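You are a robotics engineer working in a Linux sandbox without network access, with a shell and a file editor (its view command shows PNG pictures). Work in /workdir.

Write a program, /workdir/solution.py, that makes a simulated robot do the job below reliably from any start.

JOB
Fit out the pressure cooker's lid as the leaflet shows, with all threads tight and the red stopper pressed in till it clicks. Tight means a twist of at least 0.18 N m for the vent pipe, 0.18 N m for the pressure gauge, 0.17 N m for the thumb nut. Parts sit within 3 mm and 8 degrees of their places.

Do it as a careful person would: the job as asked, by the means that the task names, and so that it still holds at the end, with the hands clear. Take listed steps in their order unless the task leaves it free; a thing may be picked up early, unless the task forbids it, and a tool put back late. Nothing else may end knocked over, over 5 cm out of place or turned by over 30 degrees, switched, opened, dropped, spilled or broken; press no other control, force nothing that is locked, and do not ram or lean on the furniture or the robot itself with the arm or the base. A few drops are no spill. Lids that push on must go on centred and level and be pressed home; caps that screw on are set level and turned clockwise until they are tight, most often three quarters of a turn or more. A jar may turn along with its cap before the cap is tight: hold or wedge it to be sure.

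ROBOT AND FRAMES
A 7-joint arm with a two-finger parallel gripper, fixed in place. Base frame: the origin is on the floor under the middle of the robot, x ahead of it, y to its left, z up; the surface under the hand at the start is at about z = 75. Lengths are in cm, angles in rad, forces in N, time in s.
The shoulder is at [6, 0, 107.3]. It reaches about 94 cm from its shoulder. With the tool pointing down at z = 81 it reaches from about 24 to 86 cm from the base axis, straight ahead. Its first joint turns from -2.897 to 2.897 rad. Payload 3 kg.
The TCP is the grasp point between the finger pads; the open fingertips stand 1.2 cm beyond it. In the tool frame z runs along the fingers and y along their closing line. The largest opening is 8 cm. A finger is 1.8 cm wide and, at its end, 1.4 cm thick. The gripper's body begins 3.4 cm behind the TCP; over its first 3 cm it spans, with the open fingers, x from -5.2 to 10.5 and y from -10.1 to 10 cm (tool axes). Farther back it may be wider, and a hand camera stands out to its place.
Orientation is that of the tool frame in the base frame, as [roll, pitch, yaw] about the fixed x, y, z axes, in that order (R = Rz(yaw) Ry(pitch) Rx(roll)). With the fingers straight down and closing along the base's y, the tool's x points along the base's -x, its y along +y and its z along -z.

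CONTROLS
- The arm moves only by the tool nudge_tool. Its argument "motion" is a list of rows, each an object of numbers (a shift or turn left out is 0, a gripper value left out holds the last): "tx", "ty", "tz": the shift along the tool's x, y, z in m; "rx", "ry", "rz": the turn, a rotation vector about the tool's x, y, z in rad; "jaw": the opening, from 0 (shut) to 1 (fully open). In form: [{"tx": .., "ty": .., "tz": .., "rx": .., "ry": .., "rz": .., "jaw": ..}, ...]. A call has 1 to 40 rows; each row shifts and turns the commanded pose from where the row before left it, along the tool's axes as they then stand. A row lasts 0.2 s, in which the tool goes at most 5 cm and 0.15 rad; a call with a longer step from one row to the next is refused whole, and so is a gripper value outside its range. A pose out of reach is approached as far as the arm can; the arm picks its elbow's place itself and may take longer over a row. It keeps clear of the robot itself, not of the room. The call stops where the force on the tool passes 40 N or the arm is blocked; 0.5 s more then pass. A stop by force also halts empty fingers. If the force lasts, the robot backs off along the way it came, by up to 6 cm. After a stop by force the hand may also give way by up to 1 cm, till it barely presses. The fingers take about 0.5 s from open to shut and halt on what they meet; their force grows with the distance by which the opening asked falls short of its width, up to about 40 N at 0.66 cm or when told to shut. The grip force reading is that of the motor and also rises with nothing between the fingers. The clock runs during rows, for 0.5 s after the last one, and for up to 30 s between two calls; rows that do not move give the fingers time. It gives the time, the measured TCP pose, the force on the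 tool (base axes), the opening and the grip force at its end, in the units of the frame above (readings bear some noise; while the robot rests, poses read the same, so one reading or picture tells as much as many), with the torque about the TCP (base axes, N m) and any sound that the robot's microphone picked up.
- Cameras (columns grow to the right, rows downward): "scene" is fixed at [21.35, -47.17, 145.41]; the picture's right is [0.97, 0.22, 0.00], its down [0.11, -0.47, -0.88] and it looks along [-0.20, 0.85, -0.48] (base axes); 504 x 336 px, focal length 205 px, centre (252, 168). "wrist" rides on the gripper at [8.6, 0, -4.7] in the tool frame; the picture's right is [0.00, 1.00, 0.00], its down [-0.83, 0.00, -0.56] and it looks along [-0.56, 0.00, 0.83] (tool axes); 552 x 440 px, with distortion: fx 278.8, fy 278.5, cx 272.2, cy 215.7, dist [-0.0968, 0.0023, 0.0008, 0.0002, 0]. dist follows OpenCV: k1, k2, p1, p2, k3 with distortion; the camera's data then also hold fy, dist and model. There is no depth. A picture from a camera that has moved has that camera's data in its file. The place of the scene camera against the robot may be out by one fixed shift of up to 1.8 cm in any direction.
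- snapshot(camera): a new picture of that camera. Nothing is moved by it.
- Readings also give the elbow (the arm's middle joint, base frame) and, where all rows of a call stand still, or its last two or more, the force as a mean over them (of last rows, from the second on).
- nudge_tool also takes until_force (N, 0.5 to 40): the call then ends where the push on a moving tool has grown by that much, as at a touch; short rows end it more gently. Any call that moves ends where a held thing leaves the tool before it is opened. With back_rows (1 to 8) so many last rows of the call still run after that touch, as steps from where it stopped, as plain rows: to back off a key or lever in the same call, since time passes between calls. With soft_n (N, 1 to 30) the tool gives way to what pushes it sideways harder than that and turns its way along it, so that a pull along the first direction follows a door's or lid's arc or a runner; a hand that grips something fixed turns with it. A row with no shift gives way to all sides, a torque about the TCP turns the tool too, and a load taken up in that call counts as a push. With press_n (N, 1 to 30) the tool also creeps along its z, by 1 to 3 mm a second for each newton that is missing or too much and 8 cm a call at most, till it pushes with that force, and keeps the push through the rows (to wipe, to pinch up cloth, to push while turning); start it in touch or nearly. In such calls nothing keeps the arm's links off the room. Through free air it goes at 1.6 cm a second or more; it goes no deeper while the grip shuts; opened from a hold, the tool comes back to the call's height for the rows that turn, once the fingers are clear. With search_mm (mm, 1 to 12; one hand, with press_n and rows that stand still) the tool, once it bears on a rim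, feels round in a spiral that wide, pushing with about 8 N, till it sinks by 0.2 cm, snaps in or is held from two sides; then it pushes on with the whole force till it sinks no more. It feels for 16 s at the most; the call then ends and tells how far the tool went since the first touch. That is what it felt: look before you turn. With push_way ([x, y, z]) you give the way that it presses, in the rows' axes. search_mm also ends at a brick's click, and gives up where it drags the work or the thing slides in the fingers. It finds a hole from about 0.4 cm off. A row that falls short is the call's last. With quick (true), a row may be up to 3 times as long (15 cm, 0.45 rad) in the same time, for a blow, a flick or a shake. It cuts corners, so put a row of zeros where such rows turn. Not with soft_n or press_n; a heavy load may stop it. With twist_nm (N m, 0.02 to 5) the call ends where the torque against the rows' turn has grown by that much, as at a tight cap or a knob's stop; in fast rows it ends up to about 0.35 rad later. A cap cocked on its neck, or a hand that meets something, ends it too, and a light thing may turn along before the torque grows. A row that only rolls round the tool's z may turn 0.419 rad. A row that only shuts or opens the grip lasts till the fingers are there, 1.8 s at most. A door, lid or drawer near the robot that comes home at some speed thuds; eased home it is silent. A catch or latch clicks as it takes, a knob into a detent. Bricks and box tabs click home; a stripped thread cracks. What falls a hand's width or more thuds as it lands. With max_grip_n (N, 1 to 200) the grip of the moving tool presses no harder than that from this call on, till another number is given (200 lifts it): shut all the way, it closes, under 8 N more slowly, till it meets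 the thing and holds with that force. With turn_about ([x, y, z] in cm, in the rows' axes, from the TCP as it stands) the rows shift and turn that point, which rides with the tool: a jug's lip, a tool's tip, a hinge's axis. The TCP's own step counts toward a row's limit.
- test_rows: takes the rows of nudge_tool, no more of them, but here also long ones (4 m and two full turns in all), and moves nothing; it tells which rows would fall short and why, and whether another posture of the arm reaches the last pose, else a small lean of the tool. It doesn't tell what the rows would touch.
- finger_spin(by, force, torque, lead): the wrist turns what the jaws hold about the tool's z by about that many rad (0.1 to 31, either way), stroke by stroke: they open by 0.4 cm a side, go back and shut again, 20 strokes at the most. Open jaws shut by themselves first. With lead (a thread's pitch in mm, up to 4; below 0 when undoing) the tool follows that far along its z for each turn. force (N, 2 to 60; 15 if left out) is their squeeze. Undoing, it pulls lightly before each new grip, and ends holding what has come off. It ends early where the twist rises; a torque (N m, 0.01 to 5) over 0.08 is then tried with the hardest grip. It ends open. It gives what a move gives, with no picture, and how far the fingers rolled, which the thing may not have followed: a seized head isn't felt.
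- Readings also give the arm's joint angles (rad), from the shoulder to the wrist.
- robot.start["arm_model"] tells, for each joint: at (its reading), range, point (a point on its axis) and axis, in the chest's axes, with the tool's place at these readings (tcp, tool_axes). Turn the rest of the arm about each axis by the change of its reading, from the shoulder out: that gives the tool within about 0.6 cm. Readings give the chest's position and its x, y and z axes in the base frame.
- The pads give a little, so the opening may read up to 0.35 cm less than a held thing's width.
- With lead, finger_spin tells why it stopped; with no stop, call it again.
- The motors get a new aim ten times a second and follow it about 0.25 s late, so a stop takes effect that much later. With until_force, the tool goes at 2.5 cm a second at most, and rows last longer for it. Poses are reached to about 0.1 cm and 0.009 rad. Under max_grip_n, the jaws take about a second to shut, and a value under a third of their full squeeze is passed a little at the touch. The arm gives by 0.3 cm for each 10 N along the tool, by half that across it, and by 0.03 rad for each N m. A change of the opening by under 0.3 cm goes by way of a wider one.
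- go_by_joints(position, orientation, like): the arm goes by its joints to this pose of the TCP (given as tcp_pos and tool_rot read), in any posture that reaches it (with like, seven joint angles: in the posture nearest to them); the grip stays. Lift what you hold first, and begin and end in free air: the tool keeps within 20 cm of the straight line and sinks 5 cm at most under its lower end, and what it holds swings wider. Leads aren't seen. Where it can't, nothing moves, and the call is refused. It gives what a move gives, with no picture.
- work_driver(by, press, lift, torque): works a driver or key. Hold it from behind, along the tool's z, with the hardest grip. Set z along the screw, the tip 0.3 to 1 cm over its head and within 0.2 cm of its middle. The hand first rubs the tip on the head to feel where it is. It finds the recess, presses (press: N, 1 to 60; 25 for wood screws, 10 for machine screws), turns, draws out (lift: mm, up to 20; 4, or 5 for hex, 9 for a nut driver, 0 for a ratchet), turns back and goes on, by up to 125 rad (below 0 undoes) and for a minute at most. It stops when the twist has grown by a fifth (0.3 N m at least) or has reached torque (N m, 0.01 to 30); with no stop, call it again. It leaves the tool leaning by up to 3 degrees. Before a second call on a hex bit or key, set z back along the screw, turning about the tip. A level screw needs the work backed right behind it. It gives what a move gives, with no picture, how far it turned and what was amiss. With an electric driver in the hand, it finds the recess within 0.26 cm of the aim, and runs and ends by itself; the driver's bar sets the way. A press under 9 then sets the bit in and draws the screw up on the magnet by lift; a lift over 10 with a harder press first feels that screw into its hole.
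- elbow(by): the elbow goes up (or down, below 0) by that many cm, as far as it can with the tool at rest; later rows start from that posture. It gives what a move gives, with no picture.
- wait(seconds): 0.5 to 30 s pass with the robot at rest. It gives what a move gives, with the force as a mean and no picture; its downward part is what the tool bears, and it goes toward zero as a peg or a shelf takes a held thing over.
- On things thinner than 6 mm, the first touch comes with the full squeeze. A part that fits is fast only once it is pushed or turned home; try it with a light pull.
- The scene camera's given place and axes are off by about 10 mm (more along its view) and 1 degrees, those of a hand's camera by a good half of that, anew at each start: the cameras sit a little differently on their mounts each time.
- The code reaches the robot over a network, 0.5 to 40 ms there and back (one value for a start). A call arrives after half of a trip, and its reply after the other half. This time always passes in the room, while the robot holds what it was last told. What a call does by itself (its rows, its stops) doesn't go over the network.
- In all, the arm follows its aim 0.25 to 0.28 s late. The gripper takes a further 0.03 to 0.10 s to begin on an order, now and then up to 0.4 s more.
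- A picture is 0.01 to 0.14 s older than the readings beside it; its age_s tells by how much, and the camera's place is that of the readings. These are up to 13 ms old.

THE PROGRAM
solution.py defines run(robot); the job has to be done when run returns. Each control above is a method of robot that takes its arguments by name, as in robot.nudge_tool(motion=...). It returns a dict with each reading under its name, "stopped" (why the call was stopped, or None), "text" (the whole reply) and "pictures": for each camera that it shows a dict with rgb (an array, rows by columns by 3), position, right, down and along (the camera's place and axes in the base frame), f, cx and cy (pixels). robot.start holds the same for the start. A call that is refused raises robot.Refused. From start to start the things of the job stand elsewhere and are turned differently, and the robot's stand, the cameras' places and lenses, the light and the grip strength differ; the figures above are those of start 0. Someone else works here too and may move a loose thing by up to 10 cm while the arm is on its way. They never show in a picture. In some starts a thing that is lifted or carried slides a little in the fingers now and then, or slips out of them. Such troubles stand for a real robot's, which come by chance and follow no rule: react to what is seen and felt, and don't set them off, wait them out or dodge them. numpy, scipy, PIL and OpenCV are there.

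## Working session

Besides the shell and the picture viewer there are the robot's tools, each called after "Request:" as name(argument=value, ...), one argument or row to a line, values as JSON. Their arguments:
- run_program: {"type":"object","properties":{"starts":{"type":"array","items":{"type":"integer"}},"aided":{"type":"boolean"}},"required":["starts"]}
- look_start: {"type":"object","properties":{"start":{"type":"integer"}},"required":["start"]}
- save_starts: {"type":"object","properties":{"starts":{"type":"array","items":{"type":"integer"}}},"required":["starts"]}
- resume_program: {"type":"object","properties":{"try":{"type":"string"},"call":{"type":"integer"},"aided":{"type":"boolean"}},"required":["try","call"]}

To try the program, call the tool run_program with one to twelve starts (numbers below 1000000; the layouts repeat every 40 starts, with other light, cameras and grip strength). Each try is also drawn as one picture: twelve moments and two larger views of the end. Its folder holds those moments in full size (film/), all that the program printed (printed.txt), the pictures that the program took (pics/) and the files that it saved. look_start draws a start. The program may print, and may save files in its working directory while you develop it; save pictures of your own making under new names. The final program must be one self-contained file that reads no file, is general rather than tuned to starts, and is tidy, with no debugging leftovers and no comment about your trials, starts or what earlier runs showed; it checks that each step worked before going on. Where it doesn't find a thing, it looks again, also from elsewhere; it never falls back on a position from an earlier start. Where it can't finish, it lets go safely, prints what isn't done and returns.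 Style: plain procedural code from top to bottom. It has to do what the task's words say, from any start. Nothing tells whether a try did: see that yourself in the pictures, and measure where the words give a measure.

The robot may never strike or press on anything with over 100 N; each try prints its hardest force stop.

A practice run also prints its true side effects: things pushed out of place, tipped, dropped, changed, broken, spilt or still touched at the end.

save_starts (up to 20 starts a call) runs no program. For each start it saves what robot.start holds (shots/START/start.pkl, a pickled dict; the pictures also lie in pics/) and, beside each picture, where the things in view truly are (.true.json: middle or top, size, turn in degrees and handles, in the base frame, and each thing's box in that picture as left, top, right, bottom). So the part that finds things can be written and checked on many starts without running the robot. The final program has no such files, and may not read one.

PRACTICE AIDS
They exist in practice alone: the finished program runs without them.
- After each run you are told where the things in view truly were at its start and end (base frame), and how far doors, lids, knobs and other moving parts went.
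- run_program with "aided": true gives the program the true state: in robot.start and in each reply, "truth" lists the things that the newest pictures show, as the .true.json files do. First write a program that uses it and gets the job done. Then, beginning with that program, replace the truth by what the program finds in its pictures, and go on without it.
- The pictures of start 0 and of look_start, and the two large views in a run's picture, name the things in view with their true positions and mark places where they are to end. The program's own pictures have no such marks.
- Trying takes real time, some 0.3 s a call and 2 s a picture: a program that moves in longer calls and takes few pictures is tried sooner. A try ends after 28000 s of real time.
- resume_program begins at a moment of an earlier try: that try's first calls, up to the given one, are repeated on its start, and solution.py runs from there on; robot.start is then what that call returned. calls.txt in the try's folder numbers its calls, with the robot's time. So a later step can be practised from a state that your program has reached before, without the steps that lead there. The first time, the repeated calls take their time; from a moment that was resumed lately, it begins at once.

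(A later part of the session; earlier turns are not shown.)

Request:
run_program(
  starts=[1,5,7,8,9,15,20,27,30,33,34,38],
  aided=true,
)

```text
start 1: the program ran to its end; ended at 164 s after 141 calls; force stops 0; side effects: none; picture: runs/012_start1/film.png
truly, at the start (base frame, cm): cooker lid middle [35.3, 43.3, 78.4], turned -47.0 degrees; fibre washer middle [6.1, 61.8, 77.0], turned -46.0 degrees; fibre washer middle [12.3, 55.3, 77.0], turned -46.0 degrees; valve weight middle [2.7, 65.5, 77.3], turned -124.0 degrees; lock pin middle [24.0, 76.7, 77.4], turned -12.0 degrees; heat shield middle [61.2, 18.2, 77.2], turned -44.0 degrees; lid handle middle [69.4, 23.5, 78.3], turned -88.0 degrees; vent pipe middle [-3.3, 58.3, 76.9], turned -132.0 degrees; pressure gauge middle [16.4, 64.3, 77.5], turned -165.0 degrees; safety stopper middle [18.5, 84.0, 75.9], turned 128.0 degrees; thumb nut middle [54.0, 30.9, 75.7], turned 143.0 degrees; thumb nut middle [50.7, 4.3, 75.7], turned 91.0 degrees; handle board middle [63.3, 20.4, 76.5], turned -44.0 degrees
truly, at the end (base frame, cm): cooker lid middle [35.3, 43.3, 78.4], turned -47.0 degrees; fibre washer middle [6.1, 61.8, 77.0], turned -46.0 degrees; fibre washer middle [12.3, 55.3, 77.0], turned -46.0 degrees; valve weight middle [2.7, 65.5, 77.3], turned -124.0 degrees; lock pin middle [24.0, 76.7, 77.4], turned -12.0 degrees; heat shield middle [61.2, 18.2, 77.2], turned -44.0 degrees; lid handle middle [69.4, 23.5, 78.3], turned -88.0 degrees; vent pipe middle [-3.3, 58.3, 76.9], turned -132.0 degrees; pressure gauge middle [16.4, 64.3, 77.5], turned -165.0 degrees; safety stopper middle [18.5, 84.0, 75.9], turned 128.0 degrees; thumb nut middle [54.0, 30.9, 75.7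], turned 143.0 degrees; thumb nut middle [50.7, 4.3, 75.7], turned 91.0 degrees; handle board middle [63.3, 20.4, 76.5], turned -44.0 degrees; folded yellow t-shirt middle [93.5, -2.7, 78.1], turned -44.0 degrees; folded yellow t-shirt middle [93.4, -2.2, 76.0], turned -46.0 degrees
1  0.7  -0.02]
vent pipe -3.3 58.3 roll -1.5 slack 6.2 [ 0.97  0.58  0.78  2.05 -0.6   0.75 -1.11]
vent pipe -3.3 58.3 roll -2.7 slack 6.2 [ 0.83  0.7   0.95  2.02 -0.78  0.84 -2.2 ]
valve weight 2.7 65.5 roll -2.7 slack 7.2 [ 0.88  0.82  0.87  1.75 -0.76  0.95 -2.26]
valve weight 2.7 65.5 roll -1.5 slack 7.1 [ 1.02  0.71  0.68  1.77 -0.58  0.86 -1.16]
valve weight 2.7 65.5 roll -0.3 slack 7.1 [ 1.19  0.64  0.48  1.78 -0.39  0.81 -0.06]
fibre washer 6.1 61.8 roll -0.29 slack 6.6 [ 1.11  0.54  0.48  1.95 -0.36  0.73 -0.06]
fibre washer 6.1 61.8 roll -1.5 slack 6.7 [ 0.92  0.62  0.7   1.93 -0.55  0.8  -1.15]
fibre washer 6.1 61.8 roll -2.7 slack 6.6 [ 0.75  0.72  0.89  1.92 -0.74  0.87 -2.24]
safety stopper 18.5 84.0 roll -2.7 slack 2.6 [ 1.04  1.2   0.7   1.   -0.8   0.92 -2.4 ]
safety stopper 18.5 84.0 roll -1.5 slack 2.6 [ 1.12  1.15  0.55  1.01 -0.62  0.87 -1.26]
safety stopper 18.5 84.0 roll -0.3 slack 2.7 [ 1.21  1.1   0.37  1.03 -0.43  0.82 -0.12]
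pressure gauge 16.4 64.3 roll -0.31 slack 7.1 [ 0.98  0.62  0.47  1.81 -0.37  0.8  -0.08]
pressure gauge 16.4 64.3 roll -1.5 slack 7.2 [ 0.81  0.69  0.68  1.79 -0.56  0.86 -1.16]
pressure gauge 16.4 64.3 roll -2.7 slack 7.1 [ 0.66  0.8   0.87  1.78 -0.74  0.93 -2.26]
lock pin 24.0 76.7 roll -2.7 slack 1.7 [ 0.99  1.19  0.74  0.9  -0.71  1.25 -2.47]
lock pin 24.0 76.7 roll -1.5 slack 1.6 [ 1.05  1.14  0.58  0.9  -0.56  1.23 -1.31]
lock pin 24.0 76.7 roll -0.3 slack 1.6 [ 1.11  1.12  0.46  0.91 -0.45  1.2  -0.15]
thumb nut 54.0 30.9 roll -0.3 slack 5.8 [ 0.26  0.43  0.3   2.14 -0.22  0.6  -0.15]
thumb nut 54.0 30.9 roll -1.5 slack 5.7 [ 0.05  0.46  0.51  2.14 -0.39  0.62 -1.23]
thumb nut 54.0 30.9 roll -2.7 slack 5.8 [-0.16  0.54  0.72  2.12 -0.57  0.68 -2.31]
lid handle 69.4 23.5 roll -2.71 slack 7.9 [-0.19  0.69  0.65  1.67 -0.49  0.95 -2.42]
lid handle 69.4 23.5 roll -1.5 slack 7.9 [-0.02  0.62  0.44  1.69 -0.31  0.9  -1.31]
lid handle 69.4 23.5 roll -0.3 slack 7.9 [ 0.16  0.59  0.22  1.69 -0.16  0.88 -0.21]
heat shield 61.2 18.2 roll -0.3 slack 6.6 [ 0.1   0.36  0.22  2.1  -0.12  0.7  -0.22]
heat shield 61.2 18.2 roll -1.5 slack 6.6 [-0.09  0.38  0.41  2.1  -0.23  0.71 -1.34]
heat shield 61.2 18.2 roll -2.69 slack 6.6 [-0.31  0.43  0.64  2.09 -0.39  0.74 -2.43]
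thumb nut 50.7 4.3 roll -2.7 slack 4.3 [-0.56  0.19  0.62  2.57 -0.26  0.44 -2.52]
thumb nut 50.7 4.3 roll -1.5 slack 4.3 [-0.38  0.16  0.45  2.57 -0.17  0.44 -1.38]
thumb nut 50.7 4.3 roll -0.3 slack 4.3 [-0.22  0.15  0.3   2.57 -0.1   0.43 -0.22]

start 5: the program ran to its end; ended at 164 s after 141 calls; force stops 0; side effects: none; picture: runs/012_start5/film.png
truly, at the start (base frame, cm): cooker lid middle [46.3, 40.8, 78.4], turned -44.0 degrees; fibre washer middle [16.3, 57.3, 77.0], turned -45.0 degrees; fibre washer middle [22.6, 50.9, 77.0], turned -45.0 degrees; valve weight middle [16.5, 70.0, 76.6], turned 42.0 degrees; lock pin middle [40.8, 81.2, 75.8], turned 127.0 degrees; heat shield middle [67.5, 17.3, 77.2], turned -45.0 degrees; lid handle middle [79.3, 18.0, 78.3], turned 153.0 degrees; vent pipe middle [9.8, 60.5, 77.3], turned 59.0 degrees; pressure gauge middle [43.4, 76.8, 76.7], turned -62.0 degrees; safety stopper middle [20.5, 42.9, 76.1], turned -157.0 degrees; thumb nut middle [71.0, 1.5, 75.7], turned -170.0 degrees; thumb nut middle [64.1, 29.3, 76.1], turned -17.0 degrees; valve board middle [27.2, 61.9, 76.5], turned -45.0 degrees
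truly, at the end (base frame, cm): cooker lid middle [46.3, 40.8, 78.4], turned -44.0 degrees; heat shield middle [67.5, 17.3, 77.2], turned -45.0 degrees; lid handle middle [79.3, 18.0, 78.3], turned 153.0 degrees; pressure gauge middle [43.4, 76.8, 76.7], turned -62.0 degrees; thumb nut middle [71.0, 1.5, 75.7], turned -170.0 degrees; thumb nut middle [64.1, 29.3, 76.1], turned -17.0 degrees; handle board middle [69.7, 19.4, 76.5], turned -45.0 degrees; folded yellow t-shirt middle [104.1, -6.2, 78.1], turned -44.0 degrees; folded yellow t-shirt middle [104.0, -5.7, 76.0], turned -46.0 degrees
0.18]
vent pipe 9.8 60.5 roll -1.49 slack 6.5 [ 1.04  0.51  0.49  2.   -0.36  0.72 -1.26]
vent pipe 9.8 60.5 roll -2.7 slack 6.5 [ 0.85  0.58  0.69  1.98 -0.53  0.77 -2.36]
valve weight 16.5 70.0 roll -2.71 slack 7.9 [ 0.95  0.84  0.6   1.52 -0.55  0.96 -2.41]
valve weight 16.5 70.0 roll -1.5 slack 7.9 [ 1.09  0.79  0.41  1.52 -0.36  0.91 -1.3 ]
valve weight 16.5 70.0 roll -0.3 slack 7.8 [ 1.28  0.74  0.18  1.53 -0.16  0.87 -0.21]
fibre washer 16.3 57.3 roll -0.29 slack 6.1 [ 1.19  0.41  0.2   2.1  -0.14  0.64 -0.2 ]
fibre washer 16.3 57.3 roll -1.49 slack 6.1 [ 1.    0.44  0.4   2.1  -0.28  0.66 -1.31]
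fibre washer 16.3 57.3 roll -2.7 slack 6.2 [ 0.79  0.49  0.61  2.09 -0.43  0.69 -2.41]
safety stopper 20.5 42.9 roll -2.7 slack 4.5 [ 0.52  0.19  0.68  2.56 -0.26  0.46 -2.51]
safety stopper 20.5 42.9 roll -1.5 slack 4.5 [ 0.68  0.16  0.53  2.56 -0.19  0.45 -1.37]
safety stopper 20.5 42.9 roll -0.31 slack 4.5 [ 0.83  0.15  0.4   2.56 -0.13  0.44 -0.21]
lock pin 40.8 81.2 roll -0.3 slack 1.7 [ 1.05  1.16  0.21  0.93 -0.26  0.73 -0.2 ]
lock pin 40.8 81.2 roll -1.5 slack 1.7 [ 0.96  1.19  0.39  0.92 -0.47  0.75 -1.32]
lock pin 40.8 81.2 roll -2.7 slack 1.8 [ 0.89  1.23  0.54  0.91 -0.66  0.78 -2.46]
pressure gauge 43.4 76.8 roll -2.7 slack 2.2 [ 0.82  1.16  0.55  0.96 -0.62  0.89 -2.47]
pressure gauge 43.4 76.8 roll -1.5 slack 2.1 [ 0.91  1.13  0.38  0.96 -0.43  0.86 -1.33]
pressure gauge 43.4 76.8 roll -0.3 slack 2.1 [ 1.    1.1   0.2   0.97 -0.23  0.85 -0.21]
thumb nut 64.1 29.3 roll -0.3 slack 6.9 [ 0.4   0.58  0.07  1.83 -0.06  0.73 -0.26]
thumb nut 64.1 29.3 roll -1.5 slack 6.9 [ 0.19  0.61  0.3   1.82 -0.24  0.75 -1.35]
thumb nut 64.1 29.3 roll -2.69 slack 7.0 [ 0.    0.66  0.52  1.8  -0.44  0.8  -2.42]
heat shield 67.5 17.3 roll -2.71 slack 7.2 [-0.17  0.55  0.48  1.86 -0.34  0.82 -2.49]
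heat shield 67.5 17.3 roll -1.5 slack 7.3 [ 0.02  0.51  0.28  1.87 -0.19  0.79 -1.38]
heat shield 67.5 17.3 roll -0.3 slack 7.3 [ 0.21  0.49  0.07  1.86 -0.05  0.79 -0.27]
lid handle 79.3 18.0 roll -0.3 slack 4.9 [ 0.2   0.84  0.06  1.23 -0.05  1.07 -0.28]
lid handle 79.3 18.0 roll -1.5 slack 5.0 [ 0.07  0.86  0.26  1.23 -0.22  1.08 -1.4 ]
lid handle 79.3 18.0 roll -2.7 slack 5.0 [-0.06  0.9   0.46  1.22 -0.39  1.11 -2.52]
thumb nut 71.0 1.5 roll -2.7 slack 6.8 [-0.36  0.63  0.41  1.82 -0.36  0.76 -2.48]
thumb nut 71.0 1.5 roll -1.51 slack 6.9 [-0.16  0.6   0.2   1.82 -0.16  0.74 -1.4 ]
thumb nut 71.0 1.5 roll -0.31 slack 6.9 [ 0.06  0.59 -0.04  1.82  0.04  0.73 -0.33]

start 7: the program ran to its end; ended at 165 s after 141 calls; force stops 0; side effects: none; picture: runs/012_start7/film.png
truly, at the start (base frame, cm): cooker lid middle [41.0, 39.6, 78.4], turned -40.0 degrees; fibre washer middle [9.2, 57.3, 77.0], turned -45.0 degrees; fibre washer middle [15.6, 50.9, 77.0], turned -45.0 degrees; valve weight middle [20.1, 58.8, 77.3], turned -25.0 degrees; lock pin middle [37.5, 78.0, 76.6], turned -84.0 degrees; heat shield middle [60.5, 17.3, 77.2], turned -45.0 degrees; lid handle middle [71.1, 18.0, 78.3], turned -21.0 degrees; vent pipe middle [20.8, 68.6, 77.7], turned 161.0 degrees; pressure gauge middle [13.6, 72.5, 76.8], turned -68.0 degrees; safety stopper middle [3.3, 60.1, 76.1], turned 26.0 degrees; thumb nut middle [58.0, 26.6, 76.5], turned -153.0 degrees; thumb nut middle [52.5, 7.1, 76.1], turned 60.0 degrees; valve board middle [20.2, 61.9, 76.5], turned -45.0 degrees
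truly, at the end (base frame, cm): cooker lid middle [41.0, 39.6, 78.4], turned -40.0 degrees; valve weight middle [20.1, 58.8, 77.3], turned -25.0 degrees; heat shield middle [60.5, 17.3, 77.2], turned -45.0 degrees; lid handle middle [71.1, 18.0, 78.3], turned -21.0 degrees; pressure gauge middle [13.6, 72.5, 76.8], turned -68.0 degrees; thumb nut middle [58.0, 26.6, 76.5], turned -153.0 degrees; thumb nut middle [52.5, 7.1, 76.1], turned 60.0 degrees; handle board middle [62.6, 19.4, 76.5], turned -45.0 degrees
09  0.65 -0.24]
safety stopper 3.3 60.1 roll -1.5 slack 6.3 [ 1.29  0.49  0.34  2.02 -0.26  0.67 -1.33]
safety stopper 3.3 60.1 roll -2.7 slack 6.2 [ 1.08  0.55  0.55  2.01 -0.44  0.7  -2.41]
fibre washer 9.2 57.3 roll -2.7 slack 6.0 [ 0.96  0.45  0.56  2.12 -0.39  0.66 -2.44]
fibre washer 9.2 57.3 roll -1.5 slack 6.1 [ 1.16  0.41  0.35  2.13 -0.22  0.64 -1.35]
fibre washer 9.2 57.3 roll -0.3 slack 6.1 [ 1.38  0.39  0.13  2.13 -0.08  0.63 -0.24]
pressure gauge 13.6 72.5 roll -0.29 slack 7.7 [ 1.38  0.8   0.12  1.42 -0.11  0.92 -0.24]
pressure gauge 13.6 72.5 roll -1.5 slack 7.5 [ 1.23  0.83  0.32  1.4  -0.29  0.96 -1.35]
pressure gauge 13.6 72.5 roll -2.7 slack 7.5 [ 1.07  0.89  0.54  1.39 -0.49  1.   -2.46]
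vent pipe 20.8 68.6 roll -2.71 slack 7.9 [ 0.95  0.77  0.51  1.56 -0.44  0.93 -2.46]
vent pipe 20.8 68.6 roll -1.51 slack 7.9 [ 1.1   0.73  0.31  1.56 -0.26  0.9  -1.35]
vent pipe 20.8 68.6 roll -0.3 slack 7.8 [ 1.29  0.7   0.08  1.57 -0.07  0.87 -0.26]
valve weight 20.1 58.8 roll -0.29 slack 6.5 [ 1.24  0.45  0.1   2.02 -0.07  0.68 -0.25]
valve weight 20.1 58.8 roll -1.5 slack 6.6 [ 1.05  0.47  0.3   2.   -0.21  0.7  -1.36]
valve weight 20.1 58.8 roll -2.7 slack 6.5 [ 0.84  0.51  0.51  2.   -0.37  0.72 -2.46]
lock pin 37.5 78.0 roll -2.7 slack 2.1 [ 0.97  1.12  0.39  0.97 -0.42  0.92 -2.54]
lock pin 37.5 78.0 roll -1.5 slack 2.2 [ 1.06  1.08  0.22  0.98 -0.24  0.89 -1.41]
lock pin 37.5 78.0 roll -0.3 slack 2.2 [ 1.18  1.07  0.    0.99  0.    0.88 -0.3 ]
thumb nut 58.0 26.6 roll -0.3 slack 6.0 [ 0.71  0.43 -0.24  2.1   0.16  0.63 -0.41]
thumb nut 58.0 26.6 roll -1.49 slack 6.1 [ 0.51  0.42 -0.04  2.09  0.02  0.63 -1.51]
thumb nut 58.0 26.6 roll -2.7 slack 6.1 [ 0.27  0.42  0.2   2.09 -0.13  0.64 -2.61]
heat shield 60.5 17.3 roll -2.71 slack 6.5 [ 0.18  0.33  0.13  2.14 -0.06  0.68 -2.66]
heat shield 60.5 17.3 roll -1.5 slack 6.5 [ 0.33  0.32 -0.03  2.14  0.02  0.68 -1.51]
heat shield 60.5 17.3 roll -0.3 slack 6.4 [ 0.53  0.33 -0.22  2.14  0.11  0.68 -0.38]
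lid handle 71.1 18.0 roll -0.3 slack 7.9 [ 0.45  0.58 -0.21  1.7   0.14  0.88 -0.38]
lid handle 71.1 18.0 roll -1.49 slack 7.8 [ 0.27  0.57 -0.    1.7   0.    0.87 -1.5 ]
lid handle 71.1 18.0 roll -2.7 slack 7.9 [ 0.1   0.58  0.2   1.69 -0.14  0.88 -2.62]
thumb nut 52.5 7.1 roll -2.7 slack 4.6 [-0.06  0.18  0.2   2.5  -0.08  0.46 -2.65]
thumb nut 52.5 7.1 roll -1.5 slack 4.7 [ 0.09  0.18  0.06  2.5  -0.02  0.46 -1.48]
thumb nut 52.5 7.1 roll -0.3 slack 4.7 [ 0.23  0.18 -0.07  2.5   0.04  0.47 -0.33]

start 8: the program ran to its end; ended at 164 s after 141 calls; force stops 0; side effects: none; picture: runs/012_start8/film.png
truly, at the start (base frame, cm): cooker lid middle [62.0, -4.9, 78.4], turned -88.0 degrees; fibre washer middle [52.0, 29.0, 77.0], turned -90.0 degrees; fibre washer middle [52.0, 20.0, 77.0], turned -90.0 degrees; valve weight middle [59.4, 41.1, 76.5], turned 149.0 degrees; lock pin middle [54.2, 38.9, 76.6], turned 148.0 degrees; heat shield middle [61.6, -35.8, 77.2], turned -92.0 degrees; lid handle middle [70.9, -31.3, 78.3], turned 132.0 degrees; vent pipe middle [46.5, 15.5, 77.2], turned -102.0 degrees; pressure gauge middle [46.0, 30.8, 76.7], turned -166.0 degrees; safety stopper middle [64.7, 24.0, 76.9], turned -54.0 degrees; thumb nut middle [74.5, -44.0, 76.5], turned 56.0 degrees; thumb nut middle [49.6, -47.1, 76.1], turned 169.0 degrees; handle board middle [64.6, -35.9, 76.5], turned -92.0 degrees
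truly, at the end (base frame, cm): cooker lid middle [62.0, -4.9, 78.4], turned -88.0 degrees; fibre washer middle [52.0, 29.0, 77.0], turned -90.0 degrees; fibre washer middle [52.0, 20.0, 77.0], turned -90.0 degrees; valve weight middle [59.4, 41.1, 76.5], turned 149.0 degrees; heat shield middle [61.6, -35.8, 77.2], turned -92.0 degrees; lid handle middle [70.9, -31.3, 78.3], turned 132.0 degrees; vent pipe middle [46.5, 15.5, 77.2], turned -102.0 degrees; pressure gauge middle [46.0, 30.8, 76.7], turned -166.0 degrees; thumb nut middle [49.6, -47.1, 76.1], turned 169.0 degrees; handle board middle [64.6, -35.9, 76.5], turned -92.0 degrees; folded yellow t-shirt middle [69.2, -78.0, 78.1], turned -89.0 degrees; folded yellow t-shirt middle [69.5, -77.6, 76.0], turned -91.0 degrees
2 38.9 roll -1.49 slack 6.6 [ 0.28  0.55  0.42  1.94 -0.33  0.72 -1.28]
lock pin 54.2 38.9 roll -2.7 slack 6.6 [ 0.1   0.61  0.62  1.93 -0.5   0.76 -2.38]
pressure gauge 46.0 30.8 roll -2.7 slack 5.2 [-0.1   0.32  0.72  2.37 -0.4   0.56 -2.42]
pressure gauge 46.0 30.8 roll -1.51 slack 5.2 [ 0.11  0.28  0.52  2.38 -0.26  0.54 -1.32]
pressure gauge 46.0 30.8 roll -0.3 slack 5.1 [ 0.3   0.25  0.34  2.39 -0.16  0.52 -0.19]
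valve weight 59.4 41.1 roll -0.3 slack 7.3 [ 0.41  0.66  0.28  1.71 -0.24  0.8  -0.16]
valve weight 59.4 41.1 roll -1.5 slack 7.3 [ 0.23  0.71  0.49  1.7  -0.43  0.84 -1.25]
valve weight 59.4 41.1 roll -2.7 slack 7.3 [ 0.07  0.78  0.69  1.68 -0.61  0.91 -2.34]
fibre washer 52.0 29.0 roll -2.7 slack 5.7 [-0.25  0.44  0.79  2.23 -0.52  0.66 -2.34]
fibre washer 52.0 29.0 roll -1.5 slack 5.7 [-0.03  0.38  0.58  2.23 -0.35  0.62 -1.26]
fibre washer 52.0 29.0 roll -0.31 slack 5.7 [ 0.18  0.35  0.37  2.24 -0.21  0.59 -0.16]
safety stopper 64.7 24.0 roll -0.29 slack 6.8 [ 0.14  0.55  0.27  1.88 -0.22  0.73 -0.16]
safety stopper 64.7 24.0 roll -1.5 slack 6.9 [-0.06  0.59  0.48  1.88 -0.38  0.78 -1.26]
safety stopper 64.7 24.0 roll -2.69 slack 6.8 [-0.24  0.66  0.69  1.87 -0.56  0.82 -2.34]
vent pipe 46.5 15.5 roll -2.71 slack 4.5 [-0.7   0.15  1.02  2.61 -0.27  0.47 -2.51]
vent pipe 46.5 15.5 roll -1.5 slack 4.6 [-0.51  0.1   0.84  2.62 -0.17  0.47 -1.38]
vent pipe 46.5 15.5 roll -0.31 slack 4.6 [-0.36  0.09  0.7   2.62 -0.12  0.45 -0.22]
lid handle 70.9 -31.3 roll -0.3 slack 8.4 [-0.65  0.72  0.26  1.47 -0.2   0.98 -0.19]
lid handle 70.9 -31.3 roll -1.5 slack 8.2 [-0.79  0.77  0.45  1.44 -0.36  1.01 -1.31]
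lid handle 70.9 -31.3 roll -2.7 slack 8.4 [-0.93  0.83  0.65  1.44 -0.55  1.05 -2.42]
thumb nut 74.5 -44.0 roll -2.7 slack 2.2 [-0.87  1.13  0.54  0.98 -0.56  1.06 -2.5 ]
thumb nut 74.5 -44.0 roll -1.5 slack 1.8 [-0.78  1.11  0.4   0.94 -0.41  1.06 -1.35]
thumb nut 74.5 -44.0 roll -0.3 slack 1.9 [-0.68  1.08  0.21  0.96 -0.21  1.02 -0.22]
heat shield 61.6 -35.8 roll -0.3 slack 7.5 [-0.81  0.58  0.27  1.75 -0.2   0.84 -0.18]
heat shield 61.6 -35.8 roll -1.49 slack 7.5 [-1.    0.6   0.49  1.77 -0.36  0.86 -1.28]
heat shield 61.6 -35.8 roll -2.7 slack 7.5 [-1.17  0.68  0.7   1.74 -0.54  0.91 -2.37]
thumb nut 49.6 -47.1 roll -2.7 slack 6.8 [-1.37  0.66  0.59  1.83 -0.5   0.8  -2.4 ]
thumb nut 49.6 -47.1 roll -1.51 slack 6.8 [-1.18  0.6   0.38  1.85 -0.31  0.75 -1.31]
thumb nut 49.6 -47.1 roll -0.3 slack 6.8 [-0.98  0.57  0.17  1.85 -0.14  0.73 -0.22]

start 9: the program ran to its end; ended at 166 s after 141 calls; force stops 0; side effects: none; picture: runs/012_start9/film.png
truly, at the start (base frame, cm): cooker lid middle [45.9, 43.7, 78.4], turned -43.0 degrees; fibre washer middle [12.6, 61.7, 77.0], turned -47.0 degrees; fibre washer middle [18.7, 55.2, 77.0], turned -47.0 degrees; valve weight middle [14.2, 67.1, 77.3], turned -138.0 degrees; lock pin middle [37.5, 69.4, 77.4], turned -70.0 degrees; heat shield middle [64.0, 20.9, 77.2], turned -45.0 degrees; lid handle middle [74.7, 21.8, 78.3], turned 158.0 degrees; vent pipe middle [20.1, 83.3, 76.1], turned -159.0 degrees; pressure gauge middle [26.0, 70.2, 77.5], turned -140.0 degrees; safety stopper middle [32.1, 62.1, 76.9], turned 20.0 degrees; thumb nut middle [40.3, 20.9, 75.7], turned -133.0 degrees; thumb nut middle [74.4, 10.9, 75.7], turned 106.0 degrees; valve board middle [23.7, 66.0,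 76.5], turned -47.0 degrees
truly, at the end (base frame, cm): cooker lid middle [45.9, 43.7, 78.4], turned -43.0 degrees; valve weight middle [14.2, 67.1, 77.3], turned -138.0 degrees; heat shield middle [64.0, 20.9, 77.2], turned -45.0 degrees; lid handle middle [74.7, 21.8, 78.3], turned 158.0 degrees; pressure gauge middle [26.0, 70.2, 77.5], turned -140.0 degrees; thumb nut middle [40.3, 20.9, 75.7], turned -133.0 degrees; thumb nut middle [74.4, 10.9, 75.7], turned 106.0 degrees; handle board middle [66.1, 23.0, 76.5], turned -45.0 degrees; folded yellow t-shirt middle [100.5, -2.7, 78.1], turned -44.0 degrees; folded yellow t-shirt middle [100.4, -2.2, 76.0], turned -46.0 degrees
2 -0.18]
fibre washer 12.6 61.7 roll -1.49 slack 6.6 [ 1.04  0.54  0.44  1.95 -0.34  0.73 -1.27]
fibre washer 12.6 61.7 roll -2.69 slack 6.6 [ 0.83  0.61  0.67  1.93 -0.54  0.78 -2.35]
valve weight 14.2 67.1 roll -2.7 slack 7.5 [ 0.91  0.75  0.64  1.68 -0.55  0.9  -2.39]
valve weight 14.2 67.1 roll -1.5 slack 7.4 [ 1.09  0.68  0.42  1.69 -0.35  0.85 -1.29]
valve weight 14.2 67.1 roll -0.3 slack 7.4 [ 1.28  0.64  0.19  1.7  -0.16  0.81 -0.21]
vent pipe 20.1 83.3 roll -0.3 slack 1.5 [ 1.32  1.12  0.16  0.91 -0.17  0.92 -0.24]
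vent pipe 20.1 83.3 roll -1.5 slack 1.8 [ 1.22  1.13  0.34  0.94 -0.38  0.92 -1.36]
vent pipe 20.1 83.3 roll -2.7 slack 1.9 [ 1.14  1.16  0.51  0.94 -0.56  0.95 -2.5 ]
pressure gauge 26.0 70.2 roll -2.7 slack 7.7 [ 0.89  0.87  0.54  1.4  -0.49  1.   -2.46]
pressure gauge 26.0 70.2 roll -1.5 slack 7.4 [ 1.05  0.83  0.32  1.4  -0.28  0.96 -1.36]
pressure gauge 26.0 70.2 roll -0.3 slack 7.5 [ 1.2   0.79  0.12  1.41 -0.11  0.95 -0.24]
safety stopper 32.1 62.1 roll -0.3 slack 7.3 [ 1.09  0.63  0.1   1.72 -0.08  0.79 -0.25]
safety stopper 32.1 62.1 roll -1.5 slack 7.4 [ 0.9   0.66  0.31  1.7  -0.26  0.82 -1.35]
safety stopper 32.1 62.1 roll -2.7 slack 7.4 [ 0.73  0.71  0.51  1.69 -0.44  0.86 -2.44]
lock pin 37.5 69.4 roll -2.7 slack 4.1 [ 0.85  0.99  0.47  1.15 -0.44  1.09 -2.51]
lock pin 37.5 69.4 roll -1.49 slack 4.2 [ 0.96  0.94  0.29  1.17 -0.26  1.07 -1.38]
lock pin 37.5 69.4 roll -0.3 slack 4.3 [ 1.1   0.92  0.07  1.18 -0.07  1.04 -0.27]
thumb nut 40.3 20.9 roll -0.3 slack 3.8 [ 0.68  0.04 -0.13  2.73  0.01  0.37 -0.31]
thumb nut 40.3 20.9 roll -1.49 slack 3.9 [ 0.61  0.04 -0.06  2.72  0.01  0.37 -1.5 ]
thumb nut 40.3 20.9 roll -2.7 slack 3.9 [ 0.54  0.04  0.01  2.72  0.    0.38 -2.7 ]
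heat shield 64.0 20.9 roll -2.7 slack 7.0 [ 0.5   0.44 -0.17  1.95  0.1   0.75 -2.77]
heat shield 64.0 20.9 roll -1.5 slack 7.0 [ 0.69  0.45 -0.36  1.96  0.23  0.76 -1.65]
heat shield 64.0 20.9 roll -0.3 slack 6.9 [ 0.87  0.5  -0.56  1.96  0.37  0.78 -0.54]
lid handle 74.7 21.8 roll -0.3 slack 8.2 [ 0.7   0.79 -0.52  1.44  0.42  1.03 -0.52]
lid handle 74.7 21.8 roll -1.5 slack 8.4 [ 0.55  0.74 -0.31  1.46  0.25  0.99 -1.63]
lid handle 74.7 21.8 roll -2.7 slack 8.4 [ 0.38  0.72 -0.09  1.46  0.08  0.97 -2.74]
thumb nut 74.4 10.9 roll -2.7 slack 7.5 [ 0.28  0.72 -0.14  1.6   0.13  0.83 -2.77]
thumb nut 74.4 10.9 roll -1.5 slack 7.5 [ 0.48  0.74 -0.38  1.62  0.34  0.85 -1.7 ]
thumb nut 74.4 10.9 roll -0.3 slack 7.5 [ 0.63  0.8  -0.58  1.6   0.52  0.9  -0.6 ]

start 15: the program ran to its end; ended at 166 s after 141 calls; force stops 0; side effects: none; picture: runs/012_start15/film.png
truly, at the start (base frame, cm): cooker lid middle [44.9, 37.1, 78.4], turned -45.0 degrees; fibre washer middle [12.7, 53.7, 77.0], turned -45.0 degrees; fibre washer middle [19.1, 47.4, 77.0], turned -45.0 degrees; valve weight middle [39.0, 55.0, 76.6], turned -129.0 degrees; lock pin middle [18.0, 57.4, 77.4], turned -169.0 degrees; heat shield middle [65.0, 14.2, 77.2], turned -44.0 degrees; lid handle middle [76.1, 15.5, 78.3], turned 127.0 degrees; vent pipe middle [37.4, 75.3, 76.9], turned -32.0 degrees; pressure gauge middle [18.8, 70.3, 76.8], turned 159.0 degrees; safety stopper middle [3.1, 61.8, 76.1], turned 25.0 degrees; thumb nut middle [46.9, 6.3, 75.7], turned -167.0 degrees; thumb nut middle [53.7, 2.9, 75.7], turned -112.0 degrees; handle board middle [67.1, 16.4, 76.5], turned -44.0 degrees
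truly, at the end (base frame, cm): cooker lid middle [44.9, 37.1, 78.4], turned -45.0 degrees; fibre washer middle [12.7, 53.7, 77.0], turned -45.0 degrees; fibre washer middle [19.1, 47.4, 77.0], turned -45.0 degrees; valve weight middle [39.0, 55.0, 76.6], turned -129.0 degrees; lock pin middle [18.0, 57.4, 77.4], turned -169.0 degrees; heat shield middle [65.0, 14.2, 77.2], turned -44.0 degrees; lid handle middle [76.1, 15.5, 78.3], turned 127.0 degrees; vent pipe middle [37.4, 75.3, 76.9], turned -32.0 degrees; pressure gauge middle [18.8, 70.3, 76.8], turned 159.0 degrees; safety stopper middle [3.1, 61.8, 76.1], turned 25.0 degrees; thumb nut middle [46.9, 6.3, 75.7], turned -167.0 degrees; thumb nut middle [53.7, 2.9, 75.7], turned -112.0 degrees; handle board middle [67.1, 16.4, 76.5], turned -44.0 degrees
4   0.73 -0.04]
safety stopper 3.1 61.8 roll -1.5 slack 6.5 [ 0.96  0.64  0.7   1.93 -0.58  0.78 -1.13]
safety stopper 3.1 61.8 roll -2.7 slack 6.5 [ 0.8   0.75  0.89  1.91 -0.77  0.87 -2.22]
fibre washer 12.7 53.7 roll -2.7 slack 5.6 [ 0.48  0.55  0.96  2.21 -0.71  0.72 -2.22]
fibre washer 12.7 53.7 roll -1.51 slack 5.7 [ 0.66  0.43  0.77  2.24 -0.5   0.64 -1.16]
fibre washer 12.7 53.7 roll -0.3 slack 5.7 [ 0.87  0.36  0.56  2.25 -0.34  0.61 -0.07]
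pressure gauge 18.8 70.3 roll -0.3 slack 8.0 [ 1.04  0.81  0.45  1.48 -0.4   0.94 -0.09]
pressure gauge 18.8 70.3 roll -1.49 slack 7.9 [ 0.9   0.87  0.64  1.48 -0.59  0.98 -1.19]
pressure gauge 18.8 70.3 roll -2.69 slack 8.0 [ 0.79  0.96  0.81  1.46 -0.75  1.05 -2.31]
lock pin 18.0 57.4 roll -2.71 slack 6.3 [ 0.48  0.66  0.92  2.04 -0.73  0.82 -2.23]
lock pin 18.0 57.4 roll -1.51 slack 6.3 [ 0.65  0.54  0.73  2.06 -0.52  0.74 -1.16]
lock pin 18.0 57.4 roll -0.3 slack 6.2 [ 0.85  0.46  0.52  2.08 -0.36  0.68 -0.06]
vent pipe 37.4 75.3 roll -0.3 slack 1.7 [ 0.99  1.11  0.36  0.92 -0.37  1.06 -0.17]
vent pipe 37.4 75.3 roll -1.5 slack 1.9 [ 0.91  1.13  0.52  0.94 -0.52  1.08 -1.31]
vent pipe 37.4 75.3 roll -2.7 slack 2.0 [ 0.84  1.17  0.65  0.94 -0.66  1.1  -2.47]
valve weight 39.0 55.0 roll -2.7 slack 6.8 [ 0.36  0.72  0.74  1.83 -0.64  0.84 -2.31]
valve weight 39.0 55.0 roll -1.5 slack 6.9 [ 0.53  0.63  0.55  1.84 -0.44  0.79 -1.23]
valve weight 39.0 55.0 roll -0.3 slack 6.9 [ 0.72  0.58  0.33  1.86 -0.26  0.75 -0.14]
heat shield 65.0 14.2 roll -0.3 slack 6.9 [ 0.17  0.41  0.06  2.   -0.04  0.73 -0.28]
heat shield 65.0 14.2 roll -1.49 slack 6.9 [-0.02  0.42  0.26  2.   -0.16  0.74 -1.39]
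heat shield 65.0 14.2 roll -2.7 slack 6.8 [-0.22  0.46  0.47  2.   -0.3   0.75 -2.5 ]
lid handle 76.1 15.5 roll -2.7 slack 8.4 [-0.11  0.74  0.42  1.48 -0.34  1.   -2.52]
lid handle 76.1 15.5 roll -1.5 slack 8.4 [ 0.05  0.72  0.22  1.47 -0.17  0.98 -1.41]
lid handle 76.1 15.5 roll -0.3 slack 8.4 [ 0.21  0.71  0.01  1.46 -0.    0.97 -0.3 ]
thumb nut 46.9 6.3 roll -0.3 slack 4.0 [ 0.19  0.07 -0.04  2.68  0.    0.39 -0.3 ]
thumb nut 46.9 6.3 roll -1.5 slack 4.0 [ 0.11  0.07  0.04  2.68 -0.01  0.39 -1.49]
thumb nut 46.9 6.3 roll -2.7 slack 4.0 [ 0.02  0.07  0.12  2.68 -0.02  0.39 -2.69]
thumb nut 53.7 2.9 roll -2.7 slack 4.7 [-0.02  0.21  0.08  2.47 -0.04  0.47 -2.67]
thumb nut 53.7 2.9 roll -1.51 slack 4.7 [ 0.13  0.21 -0.06  2.48  0.04  0.46 -1.53]
thumb nut 53.7 2.9 roll -0.3 slack 4.6 [ 0.35  0.21 -0.27  2.48  0.12  0.46 -0.39]

start 20: the program ran to its end; ended at 169 s after 141 calls; force stops 0; side effects: none; picture: runs/012_start20/film.png
truly, at the start (base frame, cm): cooker lid middle [52.0, 44.2, 78.4], turned -45.0 degrees; fibre washer middle [19.8, 60.8, 77.0], turned -45.0 degrees; fibre washer middle [26.2, 54.4, 77.0], turned -45.0 degrees; valve weight middle [17.7, 77.3, 76.5], turned -164.0 degrees; lock pin middle [30.3, 63.4, 77.4], turned 16.0 degrees; heat shield middle [69.8, 21.0, 77.2], turned -44.0 degrees; lid handle middle [77.8, 24.5, 78.3], turned 132.0 degrees; vent pipe middle [10.6, 58.3, 76.9], turned -52.0 degrees; pressure gauge middle [22.6, 48.5, 76.7], turned 98.0 degrees; safety stopper middle [17.7, 71.5, 76.1], turned 170.0 degrees; thumb nut middle [78.9, 41.6, 75.7], turned 157.0 degrees; thumb nut middle [48.2, 20.2, 75.7], turned -89.0 degrees
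truly, at the end (base frame, cm): cooker lid middle [52.0, 44.2, 78.4], turned -45.0 degrees; fibre washer middle [19.8, 60.8, 77.0], turned -45.0 degrees; fibre washer middle [26.2, 54.4, 77.0], turned -45.0 degrees; valve weight middle [17.7, 77.3, 76.5], turned -164.0 degrees; lock pin middle [30.3, 63.4, 77.4], turned 16.0 degrees; heat shield middle [69.8, 21.0, 77.2], turned -44.0 degrees; lid handle middle [77.8, 24.5, 78.3], turned 132.0 degrees; vent pipe middle [10.6, 58.3, 76.9], turned -52.0 degrees; pressure gauge middle [22.6, 48.5, 76.7], turned 98.0 degrees; safety stopper middle [17.7, 71.5, 76.1], turned 170.0 degrees; thumb nut middle [78.9, 41.6, 75.7], turned 157.0 degrees; thumb nut middle [48.2, 20.2, 75.7], turned -89.0 degrees; handle board middle [71.8, 23.2, 76.5], turned -44.0 degrees
]
vent pipe 10.6 58.3 roll -1.5 slack 6.2 [ 0.83  0.52  0.67  2.07 -0.5   0.71 -1.17]
vent pipe 10.6 58.3 roll -2.7 slack 6.1 [ 0.64  0.63  0.88  2.05 -0.7   0.78 -2.25]
valve weight 17.7 77.3 roll -2.7 slack 2.3 [ 1.06  1.16  0.7   0.97 -0.68  1.21 -2.46]
valve weight 17.7 77.3 roll -1.5 slack 2.3 [ 1.13  1.11  0.54  0.97 -0.52  1.18 -1.31]
valve weight 17.7 77.3 roll -0.3 slack 2.3 [ 1.22  1.07  0.37  0.99 -0.35  1.14 -0.17]
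safety stopper 17.7 71.5 roll -0.3 slack 8.1 [ 1.11  0.84  0.39  1.44 -0.35  0.94 -0.11]
safety stopper 17.7 71.5 roll -1.5 slack 8.0 [ 0.98  0.9   0.58  1.42 -0.55  0.98 -1.22]
safety stopper 17.7 71.5 roll -2.7 slack 8.0 [ 0.85  0.98  0.78  1.4  -0.74  1.05 -2.33]
fibre washer 19.8 60.8 roll -2.7 slack 6.7 [ 0.57  0.72  0.85  1.89 -0.71  0.87 -2.26]
fibre washer 19.8 60.8 roll -1.51 slack 6.7 [ 0.73  0.62  0.66  1.91 -0.52  0.79 -1.18]
fibre washer 19.8 60.8 roll -0.31 slack 6.7 [ 0.92  0.55  0.44  1.93 -0.34  0.74 -0.09]
pressure gauge 22.6 48.5 roll -0.3 slack 5.3 [ 0.76  0.29  0.46  2.35 -0.26  0.55 -0.12]
pressure gauge 22.6 48.5 roll -1.51 slack 5.3 [ 0.54  0.33  0.68  2.34 -0.37  0.57 -1.24]
pressure gauge 22.6 48.5 roll -2.7 slack 5.3 [ 0.32  0.41  0.89  2.33 -0.56  0.62 -2.31]
lock pin 30.3 63.4 roll -2.7 slack 7.5 [ 0.6   0.8   0.73  1.65 -0.63  0.94 -2.35]
lock pin 30.3 63.4 roll -1.5 slack 7.5 [ 0.76  0.71  0.52  1.67 -0.44  0.88 -1.24]
lock pin 30.3 63.4 roll -0.3 slack 7.5 [ 0.93  0.66  0.32  1.68 -0.26  0.84 -0.14]
thumb nut 78.9 41.6 roll -0.3 slack 2.3 [ 0.45  1.08  0.11  1.   -0.12  0.86 -0.26]
thumb nut 78.9 41.6 roll -1.5 slack 2.2 [ 0.35  1.11  0.3   0.98 -0.32  0.89 -1.38]
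thumb nut 78.9 41.6 roll -2.69 slack 2.2 [ 0.26  1.14  0.46  0.98 -0.51  0.92 -2.5 ]
thumb nut 48.2 20.2 roll -2.71 slack 4.6 [-0.24  0.23  0.64  2.5  -0.3   0.47 -2.49]
thumb nut 48.2 20.2 roll -1.51 slack 4.5 [-0.04  0.2   0.46  2.51 -0.2   0.46 -1.36]
thumb nut 48.2 20.2 roll -0.3 slack 4.6 [ 0.14  0.19  0.29  2.51 -0.12  0.46 -0.21]
lid handle 77.8 24.5 roll -0.3 slack 4.6 [ 0.2   0.86  0.19  1.21 -0.16  1.08 -0.23]
lid handle 77.8 24.5 roll -1.49 slack 4.5 [ 0.08  0.9   0.38  1.19 -0.33  1.11 -1.35]
lid handle 77.8 24.5 roll -2.7 slack 4.6 [-0.03  0.94  0.56  1.19 -0.49  1.14 -2.48]
heat shield 69.8 21.0 roll -2.7 slack 7.7 [-0.2   0.69  0.61  1.69 -0.47  0.92 -2.42]
heat shield 69.8 21.0 roll -1.5 slack 7.6 [-0.03  0.62  0.4   1.72 -0.3   0.87 -1.32]
heat shield 69.8 21.0 roll -0.31 slack 7.7 [ 0.16  0.58  0.18  1.72 -0.13  0.85 -0.22]

start 27: the program ran to its end; ended at 169 s after 141 calls; force stops 0; side effects: none; picture: runs/012_start27/film.png
truly, at the start (base frame, cm): cooker lid middle [45.8, 29.6, 78.4], turned -43.0 degrees; fibre washer middle [12.7, 46.7, 77.0], turned -45.0 degrees; fibre washer middle [19.1, 40.3, 77.0], turned -45.0 degrees; valve weight middle [43.8, 68.0, 76.5], turned -134.0 degrees; lock pin middle [26.1, 50.8, 77.4], turned 132.0 degrees; heat shield middle [65.9, 5.5, 77.2], turned -52.0 degrees; lid handle middle [79.5, 7.0, 78.3], turned -94.0 degrees; vent pipe middle [12.8, 35.7, 76.1], turned 31.0 degrees; pressure gauge middle [26.7, 74.1, 76.7], turned 119.0 degrees; safety stopper middle [7.1, 45.6, 76.1], turned -66.0 degrees; thumb nut middle [22.6, 24.0, 75.7], turned -125.0 degrees; thumb nut middle [68.5, 15.7, 76.5], turned 18.0 degrees; handle board middle [68.2, 7.3, 76.5], turned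 -52.0 degrees
truly, at the end (base frame, cm): cooker lid middle [45.8, 29.6, 78.4], turned -43.0 degrees; fibre washer middle [12.7, 46.7, 77.0], turned -45.0 degrees; fibre washer middle [19.1, 40.3, 77.0], turned -45.0 degrees; valve weight middle [43.8, 68.0, 76.5], turned -134.0 degrees; lock pin middle [26.1, 50.8, 77.4], turned 132.0 degrees; heat shield middle [65.9, 5.5, 77.2], turned -52.0 degrees; lid handle middle [79.5, 7.0, 78.3], turned -94.0 degrees; vent pipe middle [12.8, 35.7, 76.1], turned 31.0 degrees; pressure gauge middle [26.7, 74.1, 76.7], turned 119.0 degrees; safety stopper middle [7.1, 45.6, 76.1], turned -66.0 degrees; thumb nut middle [22.6, 24.0, 75.7], turned -125.0 degrees; thumb nut middle [68.5, 15.7, 76.5], turned 18.0 degrees; handle board middle [68.2, 7.3, 76.5], turned -52.0 degrees; folded yellow t-shirt middle [100.5, -16.8, 78.1], turned -44.0 degrees; folded yellow t-shirt middle [100.4, -16.3, 76.0], turned -46.0 degrees; cooker lid leaflet middle [69.0, 49.3, 88.3], turned -18.0 degrees
19  0.46 -0.16]
safety stopper 7.1 45.6 roll -1.49 slack 4.6 [ 0.85  0.19  0.66  2.54 -0.27  0.47 -1.3 ]
safety stopper 7.1 45.6 roll -2.71 slack 4.5 [ 0.62  0.24  0.87  2.53 -0.4   0.48 -2.42]
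fibre washer 12.7 46.7 roll -2.7 slack 4.9 [ 0.55  0.24  0.83  2.48 -0.36  0.52 -2.44]
fibre washer 12.7 46.7 roll -1.5 slack 4.8 [ 0.74  0.2   0.66  2.49 -0.26  0.5  -1.31]
fibre washer 12.7 46.7 roll -0.3 slack 4.9 [ 0.9   0.18  0.5   2.49 -0.19  0.5  -0.17]
vent pipe 12.8 35.7 roll -0.3 slack 3.7 [ 0.86 -0.07  0.55  2.84  0.11  0.36 -0.38]
vent pipe 12.8 35.7 roll -1.51 slack 3.7 [ 0.94 -0.06  0.46  2.84  0.09  0.36 -1.57]
vent pipe 12.8 35.7 roll -2.7 slack 3.6 [ 1.02 -0.06  0.38  2.84  0.07  0.35 -2.75]
pressure gauge 26.7 74.1 roll -2.7 slack 3.6 [ 1.18  0.97  0.2   1.12 -0.2   1.06 -2.61]
pressure gauge 26.7 74.1 roll -1.5 slack 3.5 [ 1.3   0.96  0.    1.12  0.    1.06 -1.5 ]
pressure gauge 26.7 74.1 roll -0.3 slack 3.6 [ 1.43  0.97 -0.2   1.12  0.19  1.06 -0.38]
lock pin 26.1 50.8 roll -0.3 slack 5.8 [ 1.48  0.32 -0.28  2.24  0.15  0.6  -0.4 ]
lock pin 26.1 50.8 roll -1.5 slack 5.8 [ 1.28  0.31 -0.08  2.24  0.04  0.59 -1.53]
lock pin 26.1 50.8 roll -2.71 slack 5.8 [ 1.08  0.31  0.11  2.24 -0.06  0.59 -2.66]
valve weight 43.8 68.0 roll -2.7 slack 2.7 [ 1.03  1.01  0.05  1.04 -0.05  1.09 -2.68]
valve weight 43.8 68.0 roll -1.5 slack 2.7 [ 1.15  1.01 -0.15  1.04  0.14  1.09 -1.56]
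valve weight 43.8 68.0 roll -0.3 slack 2.9 [ 1.26  1.04 -0.35  1.04  0.33  1.11 -0.44]
thumb nut 22.6 24.0 roll -0.29 slack 2.1 [ 1.51 -0.18 -0.6   2.92 -0.21  0.54 -0.15]
thumb nut 22.6 24.0 roll -1.5 slack 2.0 [ 1.67 -0.2  -0.78  2.92 -0.29  0.54 -1.3 ]
thumb nut 22.6 24.0 roll -2.69 slack 2.1 [ 1.84 -0.23 -0.98  2.91 -0.4   0.56 -2.42]
thumb nut 68.5 15.7 roll -2.7 slack 6.9 [ 0.96  0.76 -0.81  1.8   0.7   0.89 -3.12]
thumb nut 68.5 15.7 roll -1.5 slack 6.9 [ 1.09  0.88 -0.98  1.79  0.88  0.98 -2.01]
thumb nut 68.5 15.7 roll -0.3 slack 6.9 [ 1.17  1.   -1.11  1.77  1.03  1.08 -0.88]
lid handle 79.5 7.0 roll -0.3 slack 6.5 [ 0.77  1.13 -1.1   1.28  0.99  1.29 -0.72]
lid handle 79.5 7.0 roll -1.49 slack 6.6 [ 0.71  1.05 -0.96  1.3   0.86  1.22 -1.88]
lid handle 79.5 7.0 roll -2.7 slack 6.6 [ 0.63  0.96 -0.81  1.31  0.7   1.16 -3.02]
heat shield 65.9 5.5 roll -2.7 slack 6.8 [ 0.98  0.65 -0.95  1.99  0.7   0.87 -3.15]
heat shield 65.9 5.5 roll -1.5 slack 6.8 [ 1.1   0.79 -1.12  1.97  0.88  0.98 -2.05]
heat shield 65.9 5.5 roll -0.3 slack 6.8 [ 1.18  0.94 -1.24  1.95  1.03  1.09 -0.92]

start 30: the program ran to its end; ended at 166 s after 141 calls; force stops 0; side effects: none; picture: runs/012_start30/film.png
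truly, at the start (base frame, cm): cooker lid middle [39.5, 40.3, 78.4], turned -48.0 degrees; fibre washer middle [9.2, 57.3, 77.0], turned -45.0 degrees; fibre washer middle [15.6, 50.9, 77.0], turned -45.0 degrees; valve weight middle [32.1, 73.8, 76.5], turned 79.0 degrees; lock pin middle [18.7, 75.3, 76.6], turned -20.0 degrees; heat shield middle [61.1, 19.3, 77.2], turned -43.0 degrees; lid handle middle [54.6, 2.7, 76.2], turned 136.0 degrees; vent pipe middle [40.4, 74.0, 76.9], turned -138.0 degrees; pressure gauge middle [21.1, 53.7, 77.5], turned -113.0 degrees; safety stopper middle [29.0, 67.2, 76.9], turned 75.0 degrees; thumb nut middle [70.7, 4.8, 75.7], turned 11.0 degrees; thumb nut middle [74.5, 26.7, 76.5], turned -49.0 degrees; valve board middle [20.1, 61.8, 76.5], turned -45.0 degrees
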